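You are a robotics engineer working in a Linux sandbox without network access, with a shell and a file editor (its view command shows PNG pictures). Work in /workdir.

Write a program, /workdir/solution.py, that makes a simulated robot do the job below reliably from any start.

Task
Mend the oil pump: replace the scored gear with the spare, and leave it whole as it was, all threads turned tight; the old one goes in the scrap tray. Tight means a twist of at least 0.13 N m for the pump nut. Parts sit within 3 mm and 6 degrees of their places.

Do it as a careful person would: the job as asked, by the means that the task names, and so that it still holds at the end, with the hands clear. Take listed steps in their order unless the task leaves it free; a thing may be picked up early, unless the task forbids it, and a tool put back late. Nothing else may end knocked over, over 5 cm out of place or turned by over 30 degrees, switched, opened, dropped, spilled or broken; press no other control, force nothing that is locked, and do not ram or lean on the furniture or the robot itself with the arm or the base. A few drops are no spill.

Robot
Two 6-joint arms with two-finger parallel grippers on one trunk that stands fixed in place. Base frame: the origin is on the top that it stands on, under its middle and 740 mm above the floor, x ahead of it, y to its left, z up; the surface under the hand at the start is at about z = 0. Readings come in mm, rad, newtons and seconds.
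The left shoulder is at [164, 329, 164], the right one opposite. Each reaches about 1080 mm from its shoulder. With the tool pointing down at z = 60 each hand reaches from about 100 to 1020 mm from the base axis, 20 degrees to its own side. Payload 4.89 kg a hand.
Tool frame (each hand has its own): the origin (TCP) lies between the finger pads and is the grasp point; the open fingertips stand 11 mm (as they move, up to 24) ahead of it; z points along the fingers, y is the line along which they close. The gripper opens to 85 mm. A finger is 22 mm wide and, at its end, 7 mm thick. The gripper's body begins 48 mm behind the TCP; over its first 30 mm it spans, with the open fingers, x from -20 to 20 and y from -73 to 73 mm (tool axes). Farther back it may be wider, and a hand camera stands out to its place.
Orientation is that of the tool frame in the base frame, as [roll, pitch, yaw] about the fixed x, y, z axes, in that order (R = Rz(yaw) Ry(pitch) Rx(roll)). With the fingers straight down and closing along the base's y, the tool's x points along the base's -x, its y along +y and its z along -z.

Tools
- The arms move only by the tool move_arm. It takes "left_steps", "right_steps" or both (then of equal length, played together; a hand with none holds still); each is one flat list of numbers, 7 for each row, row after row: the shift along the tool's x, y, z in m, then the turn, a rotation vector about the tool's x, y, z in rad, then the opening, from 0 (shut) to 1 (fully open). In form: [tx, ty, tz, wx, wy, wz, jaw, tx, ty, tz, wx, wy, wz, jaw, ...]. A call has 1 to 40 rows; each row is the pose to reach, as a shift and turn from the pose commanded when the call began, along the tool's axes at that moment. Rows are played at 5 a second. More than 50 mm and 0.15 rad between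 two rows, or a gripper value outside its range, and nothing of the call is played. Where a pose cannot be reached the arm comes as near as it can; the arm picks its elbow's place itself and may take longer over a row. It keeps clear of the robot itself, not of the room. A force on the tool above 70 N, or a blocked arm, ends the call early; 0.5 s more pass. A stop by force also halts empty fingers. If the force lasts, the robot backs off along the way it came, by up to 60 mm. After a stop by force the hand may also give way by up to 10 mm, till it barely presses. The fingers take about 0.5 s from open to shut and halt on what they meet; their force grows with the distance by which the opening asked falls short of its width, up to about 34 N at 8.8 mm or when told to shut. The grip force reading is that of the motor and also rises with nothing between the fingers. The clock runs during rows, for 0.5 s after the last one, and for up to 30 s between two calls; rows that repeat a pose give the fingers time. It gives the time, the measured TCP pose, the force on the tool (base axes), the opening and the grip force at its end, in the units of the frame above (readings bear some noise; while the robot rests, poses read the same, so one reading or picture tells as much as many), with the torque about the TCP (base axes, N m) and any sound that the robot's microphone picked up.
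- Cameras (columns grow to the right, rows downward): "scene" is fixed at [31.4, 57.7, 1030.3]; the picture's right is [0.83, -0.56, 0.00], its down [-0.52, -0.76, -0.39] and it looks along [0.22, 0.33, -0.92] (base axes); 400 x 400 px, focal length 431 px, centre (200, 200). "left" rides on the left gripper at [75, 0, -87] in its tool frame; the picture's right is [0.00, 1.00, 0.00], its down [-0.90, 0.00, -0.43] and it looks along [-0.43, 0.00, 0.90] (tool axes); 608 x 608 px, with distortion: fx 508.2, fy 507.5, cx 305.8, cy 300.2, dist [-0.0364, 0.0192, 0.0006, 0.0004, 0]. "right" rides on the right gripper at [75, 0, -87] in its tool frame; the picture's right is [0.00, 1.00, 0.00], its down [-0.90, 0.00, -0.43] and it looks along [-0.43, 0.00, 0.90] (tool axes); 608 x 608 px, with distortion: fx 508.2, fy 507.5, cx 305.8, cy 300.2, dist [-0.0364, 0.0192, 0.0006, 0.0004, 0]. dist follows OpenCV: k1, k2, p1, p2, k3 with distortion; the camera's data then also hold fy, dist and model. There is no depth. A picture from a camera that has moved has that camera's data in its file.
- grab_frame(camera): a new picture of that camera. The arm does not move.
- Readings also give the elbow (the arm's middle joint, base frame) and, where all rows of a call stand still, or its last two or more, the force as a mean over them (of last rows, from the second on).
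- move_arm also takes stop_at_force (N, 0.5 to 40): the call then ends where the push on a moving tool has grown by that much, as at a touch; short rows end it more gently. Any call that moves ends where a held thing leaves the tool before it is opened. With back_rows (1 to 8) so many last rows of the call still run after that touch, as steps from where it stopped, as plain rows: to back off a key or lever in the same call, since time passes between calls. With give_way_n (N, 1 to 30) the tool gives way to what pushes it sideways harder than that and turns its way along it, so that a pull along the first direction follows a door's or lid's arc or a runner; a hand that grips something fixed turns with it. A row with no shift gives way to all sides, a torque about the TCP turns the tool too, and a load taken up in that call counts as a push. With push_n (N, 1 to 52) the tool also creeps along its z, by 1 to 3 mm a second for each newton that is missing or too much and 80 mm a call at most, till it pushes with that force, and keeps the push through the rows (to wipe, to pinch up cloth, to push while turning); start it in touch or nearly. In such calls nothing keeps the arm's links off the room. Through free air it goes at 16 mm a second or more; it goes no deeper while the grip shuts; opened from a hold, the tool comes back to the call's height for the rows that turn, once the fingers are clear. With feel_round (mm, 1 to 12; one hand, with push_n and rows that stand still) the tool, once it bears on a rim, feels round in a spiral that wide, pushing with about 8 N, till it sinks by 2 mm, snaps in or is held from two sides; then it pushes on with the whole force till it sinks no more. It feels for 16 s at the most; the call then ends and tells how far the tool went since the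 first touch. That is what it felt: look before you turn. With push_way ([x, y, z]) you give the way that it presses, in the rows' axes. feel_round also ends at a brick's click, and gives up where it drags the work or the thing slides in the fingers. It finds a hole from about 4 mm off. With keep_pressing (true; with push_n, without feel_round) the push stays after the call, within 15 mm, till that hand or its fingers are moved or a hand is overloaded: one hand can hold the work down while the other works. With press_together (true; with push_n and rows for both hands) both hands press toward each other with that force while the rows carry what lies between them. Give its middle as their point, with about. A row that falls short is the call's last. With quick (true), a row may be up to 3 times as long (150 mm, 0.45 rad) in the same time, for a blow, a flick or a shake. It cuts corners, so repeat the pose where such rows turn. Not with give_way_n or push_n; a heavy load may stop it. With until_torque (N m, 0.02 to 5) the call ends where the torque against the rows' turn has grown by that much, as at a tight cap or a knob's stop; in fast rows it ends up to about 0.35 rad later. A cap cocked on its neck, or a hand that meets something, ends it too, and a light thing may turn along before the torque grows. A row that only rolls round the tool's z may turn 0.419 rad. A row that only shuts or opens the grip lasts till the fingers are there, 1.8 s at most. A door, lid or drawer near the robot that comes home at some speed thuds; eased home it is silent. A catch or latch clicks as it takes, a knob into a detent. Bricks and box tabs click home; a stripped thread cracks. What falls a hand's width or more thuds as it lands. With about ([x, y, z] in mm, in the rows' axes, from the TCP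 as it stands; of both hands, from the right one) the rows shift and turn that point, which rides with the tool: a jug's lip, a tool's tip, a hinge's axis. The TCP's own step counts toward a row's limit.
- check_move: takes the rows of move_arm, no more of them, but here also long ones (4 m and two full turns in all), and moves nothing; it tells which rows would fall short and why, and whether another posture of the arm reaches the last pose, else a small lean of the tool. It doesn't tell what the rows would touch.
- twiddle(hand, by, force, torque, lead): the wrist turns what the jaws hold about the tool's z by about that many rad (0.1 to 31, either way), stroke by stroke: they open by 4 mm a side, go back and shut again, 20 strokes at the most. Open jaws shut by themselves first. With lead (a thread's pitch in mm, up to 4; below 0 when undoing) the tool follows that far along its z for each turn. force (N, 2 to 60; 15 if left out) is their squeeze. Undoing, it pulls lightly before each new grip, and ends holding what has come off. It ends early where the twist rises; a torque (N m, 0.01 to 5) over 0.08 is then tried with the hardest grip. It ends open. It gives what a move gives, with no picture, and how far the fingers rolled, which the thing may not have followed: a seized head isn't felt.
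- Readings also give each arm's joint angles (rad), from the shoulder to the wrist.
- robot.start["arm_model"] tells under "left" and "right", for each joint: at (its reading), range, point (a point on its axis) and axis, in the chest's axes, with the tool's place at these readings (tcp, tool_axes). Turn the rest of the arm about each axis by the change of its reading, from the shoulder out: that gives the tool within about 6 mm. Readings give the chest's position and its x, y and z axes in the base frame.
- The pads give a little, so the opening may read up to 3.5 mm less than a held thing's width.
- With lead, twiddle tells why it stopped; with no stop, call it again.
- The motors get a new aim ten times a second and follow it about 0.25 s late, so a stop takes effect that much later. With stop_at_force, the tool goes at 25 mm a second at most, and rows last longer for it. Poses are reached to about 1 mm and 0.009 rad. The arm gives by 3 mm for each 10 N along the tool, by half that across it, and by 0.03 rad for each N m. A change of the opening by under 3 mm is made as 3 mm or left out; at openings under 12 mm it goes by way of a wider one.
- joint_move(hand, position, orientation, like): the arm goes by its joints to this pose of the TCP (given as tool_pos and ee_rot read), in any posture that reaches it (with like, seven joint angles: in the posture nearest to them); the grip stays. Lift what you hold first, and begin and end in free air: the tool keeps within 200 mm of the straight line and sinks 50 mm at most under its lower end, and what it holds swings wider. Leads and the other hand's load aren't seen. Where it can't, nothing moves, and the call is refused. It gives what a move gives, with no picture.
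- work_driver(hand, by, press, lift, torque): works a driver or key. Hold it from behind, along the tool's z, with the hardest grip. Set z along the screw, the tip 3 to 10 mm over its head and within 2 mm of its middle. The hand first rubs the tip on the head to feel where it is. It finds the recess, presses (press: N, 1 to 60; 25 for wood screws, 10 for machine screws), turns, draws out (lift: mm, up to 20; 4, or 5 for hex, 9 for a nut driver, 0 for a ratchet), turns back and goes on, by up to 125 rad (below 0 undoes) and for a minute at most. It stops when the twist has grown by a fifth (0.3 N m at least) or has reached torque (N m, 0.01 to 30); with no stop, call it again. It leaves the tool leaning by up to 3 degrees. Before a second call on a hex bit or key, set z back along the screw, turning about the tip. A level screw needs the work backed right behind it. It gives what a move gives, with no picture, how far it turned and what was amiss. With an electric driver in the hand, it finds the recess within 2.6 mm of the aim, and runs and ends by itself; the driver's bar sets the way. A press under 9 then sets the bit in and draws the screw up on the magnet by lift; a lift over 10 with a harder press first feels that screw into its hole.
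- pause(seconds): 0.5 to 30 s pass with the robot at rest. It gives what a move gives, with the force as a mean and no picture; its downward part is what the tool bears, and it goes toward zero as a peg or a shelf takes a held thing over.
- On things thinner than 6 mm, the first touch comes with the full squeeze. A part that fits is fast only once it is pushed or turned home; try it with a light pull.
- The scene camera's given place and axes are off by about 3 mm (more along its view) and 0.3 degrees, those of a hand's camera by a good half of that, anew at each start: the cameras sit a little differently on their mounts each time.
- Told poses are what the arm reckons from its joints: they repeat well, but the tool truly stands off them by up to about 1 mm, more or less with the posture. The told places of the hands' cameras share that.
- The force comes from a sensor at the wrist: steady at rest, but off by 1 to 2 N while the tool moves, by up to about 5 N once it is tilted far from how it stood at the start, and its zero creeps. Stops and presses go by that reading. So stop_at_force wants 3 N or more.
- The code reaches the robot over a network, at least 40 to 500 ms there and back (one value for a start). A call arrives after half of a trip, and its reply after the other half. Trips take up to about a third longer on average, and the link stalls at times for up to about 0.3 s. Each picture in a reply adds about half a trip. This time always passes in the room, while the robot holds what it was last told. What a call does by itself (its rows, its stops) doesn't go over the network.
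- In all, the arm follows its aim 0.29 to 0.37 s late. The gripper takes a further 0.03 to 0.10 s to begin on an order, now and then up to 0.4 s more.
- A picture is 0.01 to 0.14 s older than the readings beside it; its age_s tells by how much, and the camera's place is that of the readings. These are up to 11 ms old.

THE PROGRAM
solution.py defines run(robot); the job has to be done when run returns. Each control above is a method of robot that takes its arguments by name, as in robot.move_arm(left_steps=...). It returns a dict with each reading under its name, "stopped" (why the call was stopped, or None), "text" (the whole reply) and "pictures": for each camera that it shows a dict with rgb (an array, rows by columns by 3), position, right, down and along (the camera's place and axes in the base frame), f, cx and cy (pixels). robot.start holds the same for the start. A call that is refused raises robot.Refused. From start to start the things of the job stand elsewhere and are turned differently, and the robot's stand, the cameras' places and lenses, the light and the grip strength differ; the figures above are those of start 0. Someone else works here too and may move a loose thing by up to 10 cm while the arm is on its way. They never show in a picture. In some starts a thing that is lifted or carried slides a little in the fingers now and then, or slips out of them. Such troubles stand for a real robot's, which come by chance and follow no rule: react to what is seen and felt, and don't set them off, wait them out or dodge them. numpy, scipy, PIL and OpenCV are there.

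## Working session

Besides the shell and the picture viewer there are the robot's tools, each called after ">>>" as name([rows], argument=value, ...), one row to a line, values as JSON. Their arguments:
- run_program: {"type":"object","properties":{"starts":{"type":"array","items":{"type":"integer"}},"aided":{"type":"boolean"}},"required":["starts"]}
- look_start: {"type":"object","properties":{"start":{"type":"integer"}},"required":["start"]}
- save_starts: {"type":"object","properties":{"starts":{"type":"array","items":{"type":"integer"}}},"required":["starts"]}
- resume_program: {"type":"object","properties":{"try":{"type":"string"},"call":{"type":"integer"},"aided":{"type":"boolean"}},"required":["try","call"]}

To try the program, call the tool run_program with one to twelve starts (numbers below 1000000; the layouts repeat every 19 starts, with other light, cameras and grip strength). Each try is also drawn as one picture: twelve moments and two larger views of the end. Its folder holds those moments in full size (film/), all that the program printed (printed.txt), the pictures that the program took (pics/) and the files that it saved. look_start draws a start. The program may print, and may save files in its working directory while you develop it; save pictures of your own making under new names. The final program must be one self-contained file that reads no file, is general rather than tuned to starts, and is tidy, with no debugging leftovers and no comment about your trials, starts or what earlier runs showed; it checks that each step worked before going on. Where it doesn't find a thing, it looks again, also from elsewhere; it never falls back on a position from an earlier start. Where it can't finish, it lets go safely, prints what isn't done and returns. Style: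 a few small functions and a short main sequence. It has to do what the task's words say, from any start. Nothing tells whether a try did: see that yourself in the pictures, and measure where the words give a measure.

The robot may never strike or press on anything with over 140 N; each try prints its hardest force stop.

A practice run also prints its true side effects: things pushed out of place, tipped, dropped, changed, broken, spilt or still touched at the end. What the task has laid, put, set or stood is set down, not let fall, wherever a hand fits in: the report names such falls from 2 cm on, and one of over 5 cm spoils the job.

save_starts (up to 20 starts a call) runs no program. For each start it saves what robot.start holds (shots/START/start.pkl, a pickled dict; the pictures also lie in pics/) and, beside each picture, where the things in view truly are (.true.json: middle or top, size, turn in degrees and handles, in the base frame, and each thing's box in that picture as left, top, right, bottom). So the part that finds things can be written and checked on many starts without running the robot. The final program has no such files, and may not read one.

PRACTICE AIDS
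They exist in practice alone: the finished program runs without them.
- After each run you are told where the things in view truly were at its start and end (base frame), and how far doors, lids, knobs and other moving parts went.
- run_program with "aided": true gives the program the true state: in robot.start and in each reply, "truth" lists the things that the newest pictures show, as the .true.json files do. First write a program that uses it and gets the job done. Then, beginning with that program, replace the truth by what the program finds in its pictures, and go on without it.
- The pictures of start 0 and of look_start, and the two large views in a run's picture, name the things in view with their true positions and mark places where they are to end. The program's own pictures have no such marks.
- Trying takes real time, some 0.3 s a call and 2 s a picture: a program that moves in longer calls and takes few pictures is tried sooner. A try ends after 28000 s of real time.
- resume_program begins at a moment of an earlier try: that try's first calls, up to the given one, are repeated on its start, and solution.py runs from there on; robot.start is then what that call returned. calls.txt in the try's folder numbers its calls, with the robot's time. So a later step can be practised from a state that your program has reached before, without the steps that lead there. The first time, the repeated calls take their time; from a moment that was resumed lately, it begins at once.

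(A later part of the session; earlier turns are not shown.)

```bash
cd /workdir; sed -n '/STEP fit_spare/,/PICK spare/p' runs/016_start0/log.txt | grep -E "CAND|INSPECT|PRINT|settle spare|look" | cut -c1-200 | head -60; sed -n '/PICK end plate/,+5p' runs/016_start2/log.txt | cut -c1-150; echo; cat runs/01[56]*/log.txt | grep -E "settle (first|second) nut 2" | awk '{print $7}' | sort | uniq -c | tr '\n' ' '
```

```text
 418.2 #246     look v032
 424.0 #250     look v033
 426.7 #253     look v034
 429.7 #256     look v035
 429.7 #256   CAND spare gear (92.7 252.2 -0.0|-12.0 0.0) (276.4 96.6 0.0|-18.0 0.0) (335.2 138.4 0.0|-18.0 0.0) cpu 3.1
 436.6 #259     look v036
 441.2 #263     look v037
 443.2 #265     look v038
 443.2 #265     settle spare gear 1 -0.40 (293.8 138.4 -0.0|-30.0 0.0)
 443.2 #265     settle spare gear 2 0.04 (294.1 138.1 0.0|-30.0 0.1)
 443.2 #265     settle spare gear 1 0.99 (294.5 118.6 -0.0|-24.0 0.0)
 443.2 #265     settle spare gear 2 0.00 (293.8 118.2 0.2|-24.0 0.1)
 443.2 #265     settle spare gear 1 0.10 (292.8 83.4 69.0|-16.8 0.0)
 443.2 #265     settle spare gear 2 0.00 (292.8 83.0 67.7|-16.2 1.5)
 443.2 #265     settle spare gear 1 0.15 (247.0 113.1 69.0|-17.3 0.0)
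 443.2 #265     settle spare gear 2 -0.05 (247.1 113.5 68.4|-17.3 0.9)
 443.2 #265     settle spare gear 1 0.20 (293.5 48.0 87.4|-163.8 90.0)
 443.2 #265     settle spare gear 2 0.11 (293.8 48.3 86.9|-165.6 88.8)
 443.2 #265     settle spare gear 1 0.11 (274.9 111.2 87.4|38.2 90.0)
 443.2 #265     settle spare gear 2 0.06 (274.3 111.0 87.8|38.1 90.2)
 443.2 #265   INSPECT spare gear False None  cpu 2.5
 447.8 #268     look v039
 449.7 #270     look v040
 449.7 #270     settle spare gear 1 0.93 (299.2 132.2 0.0|-12.0 0.0)
 449.7 #270     settle spare gear 2 -0.16 (299.6 133.2 -0.3|-12.0 0.1)
 449.7 #270     settle spare gear 1 0.00 (306.7 123.6 0.0|-24.0 0.0)
 449.7 #270     settle spare gear 2 0.00 (306.7 123.6 0.0|-24.0 0.0)
 449.7 #270     settle spare gear 1 0.34 (305.6 130.2 4.2|-12.0 0.0)
 449.7 #270     settle spare gear 2 -0.05 (305.1 130.0 5.1|-11.1 0.3)
 449.7 #270     settle spare gear 1 -0.05 (318.7 123.7 4.2|-2.4 0.0)
 449.7 #270     settle spare gear 2 0.16 (317.0 122.8 5.5|-2.3 0.5)
 449.7 #270     settle spare gear 1 0.27 (328.1 126.1 22.6|9.0 90.0)
 449.7 #270     settle spare gear 2 0.29 (328.8 126.9 23.7|7.4 90.6)
 449.7 #270     settle spare gear 1 0.00 (332.9 144.1 22.6|-82.5 90.0)
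 449.7 #270     settle spare gear 2 0.00 (332.9 144.1 22.6|-82.5 90.0)
 449.7 #270   INSPECT spare gear False None  cpu 2.4
 456.4 #274     look v041
 459.3 #277     look v042
 462.9 #280     look v043
 462.9 #280   CAND spare gear (457.0 -106.4 18.4|-0.0 90.0) (93.3 252.7 -0.0|-12.0 0.0) (267.5 119.6 18.4|180.0 90.0) cpu 16.8
 484.3 #284     look v044
 486.3 #286     look v045
 486.3 #286     settle spare gear 1 0.22 (481.4 -124.8 18.4|-0.5 90.0)
 486.3 #286     settle spare gear 2 0.18 (486.1 -125.8 14.0|-1.6 90.5)
 486.3 #286     settle spare gear 1 0.25 (455.1 -123.0 18.4|-0.8 90.0)
 486.3 #286     settle spare gear 2 0.23 (456.1 -123.0 19.9|6.3 91.8)
 486.3 #286     settle spare gear 1 0.14 (487.0 -126.3 -0.0|-18.5 0.0)
 486.3 #286     settle spare gear 2 -0.01 (484.5 -126.8 1.0|-18.1 1.8)
 486.3 #286     settle spare gear 1 0.11 (459.8 -103.2 0.0|11.0 0.0)
 486.3 #286     settle spare gear 2 0.04 (457.2 -103.4 4.6|9.6 3.2)
 486.3 #286     settle spare gear 1 0.32 (488.7 -141.8 18.4|-16.3 90.0)
 486.3 #286     settle spare gear 2 0.22 (488.1 -141.6 19.1|-22.9 88.0)
 486.3 #286     settle spare gear 1 0.27 (481.4 -126.3 18.4|-0.6 90.0)
 486.3 #286     settle spare gear 2 0.17 (486.1 -125.9 14.6|-2.4 90.4)
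 486.3 #286   INSPECT spare gear False None  cpu 2.7
 493.0 #289     look v046
 497.4 #293     look v047
 499.4 #295     look v048
 499.4 #295     settle spare gear 1 0.13 (274.8 79.0 18.4|93.3 90.0)
 499.4 #295     settle spare gear 2 0.10 (277.1 79.2 15.8|21.1 89.4)
 358.8 #196   PICK end plate (350.5 55.5 70.8|-90.0 0.6) T pump end plate (350 55 81) yaw -90.0 tilt 0 d=(0.4 0.4 0.6) w 56.1
 361.3 #198        move 7  (162.4 29.6 130.8) y1.58 w 56.1 F (0.0 0.7 -2.8) Tz 0.02 
 366.6 #199        move 22 {'stop_at_force': 7} (162.8 30.2 26.2) y1.58 w 56.1 F (-0.6 0.5 -2.1) Tz 0.02 
 368.7 #200        move 11 {'stop_at_force': 4} (162.8 30.2 21.6) y1.58 w 56.1 F (-0.5 0.0 -2.8) Tz 0.02 stopped in row 7 (right hand): the force on t
 368.7 #200   PUT (162.0 30.0 0.0|-90.0 0.0) short 0.4
 370.2 #201        move 2  (162.8 30.2 21.6) y1.58 w 72.9 F (-0.6 0.4 -0.1) Tz 0.03 

      1 -0.02       1 -0.04       1 -0.05       1 -0.06       1 -0.08       3 -0.09       1 -0.10       3 0.00       1 0.01       1 0.02       1 0.03       2 0.04       2 0.06       1 0.09       1 0.11       1 0.25       1 0.38       1 0.71       3 0.72       2 0.73       1 0.74       4 0.75       1 0.76       2 0.77       2 0.78       1 0.79 
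```

```bash
cd /workdir; awk '$1>429 && $1<442' runs/016_start0/log.txt | cut -c1-330; echo; sed -n '/PICK spare/,+3p' runs/016_start0/log.txt | cut -c1-200; grep -B12 "PICK spare" runs/016_start0/log.txt | cut -c1-200; grep -B6 "settle second nut 2 0.38\|settle first nut 2 0.38" runs/01[56]*/log.txt | cut -c1-200
```

```text
 429.7 #255        move 8  (301.0 21.6 362.8) y0.05 w 85.2 F (3.2 0.5 1.4) Tz -0.02 
 429.7 #256     look v035
 429.7 #256   CAND spare gear (92.7 252.2 -0.0|-12.0 0.0) (276.4 96.6 0.0|-18.0 0.0) (335.2 138.4 0.0|-18.0 0.0) cpu 3.1
 436.6 #258        move 11  (104.8 230.9 120.6) y0.51 w 85.2 F (1.0 -0.3 1.1) Tz -0.02 
 436.6 #259     look v036
 438.4 #260        move 4  (81.6 271.1 120.0) y0.51 w 85.2 F (1.2 -0.2 1.0) Tz -0.02  right hand out of reach, approached as far as the arm can: row 3 (row 3: the arm would meet the other arm; short by 3.0 mm and 0.0 rad)
 441.2 #262        move 9  (289.0 74.9 119.3) y0.51 w 85.2 F (0.8 -0.3 0.9) Tz -0.02 
 441.2 #263     look v037

 694.0 #408   PICK spare gear (91.2 253.2 0.6|-11.5 0.2) T spare (92 253 29) yaw 96.0 tilt 0 d=(-0.7 0.2 1.0) w 14.0
 697.3 #410        move 11  (299.6 88.3 164.9) y1.41 w 14.0 F (0.8 -0.8 -1.7) Tz -0.01 
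 697.3 #411     look v085
 697.3 #411   GRIP spare gear moved (1.1 -0.3 -2.5) (0.2 -1.1 0.2) T spare (300 89 125) yaw 143.0 tilt 1 d=(0.4 -1.2 3.2)
 684.9 #402     look v083
 684.9 #402     settle spare gear 1 0.56 (91.6 253.3 0.0|-11.6 0.0)
 684.9 #402     settle spare gear 2 0.55 (91.4 253.4 0.4|-11.6 0.2)
 684.9 #402     settle spare gear 1 0.08 (109.0 254.3 -0.0|-2.9 0.0)
 684.9 #402     settle spare gear 2 0.06 (108.9 252.9 -0.4|-2.1 1.3)
 684.9 #402   INSPECT spare gear True (91.4 253.4 0.4|-11.6 0.2) T spare (92 253 29) yaw 96.0 tilt 0 d=(-0.5 0.3 0.8) cpu 0.7
 687.8 #404        move 3  (91.5 253.7 123.0) y0.58 w 31.2 F (0.4 0.5 0.2) Tz 0.0 
 687.8 #405     look v084
 687.8 #405     settle spare gear 1 0.58 (91.2 253.2 0.6|-11.5 0.2)
 689.3 #406        move 1  (90.8 252.9 113.6) y0.58 w 31.2 F (1.0 -0.1 1.1) Tz 0.0 
 692.5 #407        move 12 {'stop_at_force': 7} (90.8 253.1 69.1) y0.58 w 31.2 F (1.3 -0.8 0.0) Tz 0.01 
 694.0 #408        move 2  (90.7 253.1 69.2) y0.58 w 14.0 F (0.8 -1.1 0.3) Tz 0.01 
 694.0 #408   PICK spare gear (91.2 253.2 0.6|-11.5 0.2) T spare (92 253 29) yaw 96.0 tilt 0 d=(-0.7 0.2 1.0) w 14.0
runs/016_start1/log.txt- 177.1 #105     look v012
runs/016_start1/log.txt- 178.8 #106        move 4  (336.8 16.1 162.9) y0.51 w 84.7 F (0.4 -0.9 -0.2) Tz -0.01 
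runs/016_start1/log.txt- 178.8 #107     look v013
runs/016_start1/log.txt- 178.8 #107     settle second nut 1 0.80 (349.1 -5.9 82.7|-89.8 0.0)
runs/016_start1/log.txt- 178.8 #107     settle second nut 2 0.79 (348.9 -6.0 83.5|-90.1 0.3)
runs/016_start1/log.txt- 178.8 #107     settle second nut 1 0.27 (352.4 -3.4 82.7|-103.5 0.0)
runs/016_start1/log.txt: 178.8 #107     settle second nut 2 0.38 (351.0 -4.2 82.1|-97.4 1.8)
```

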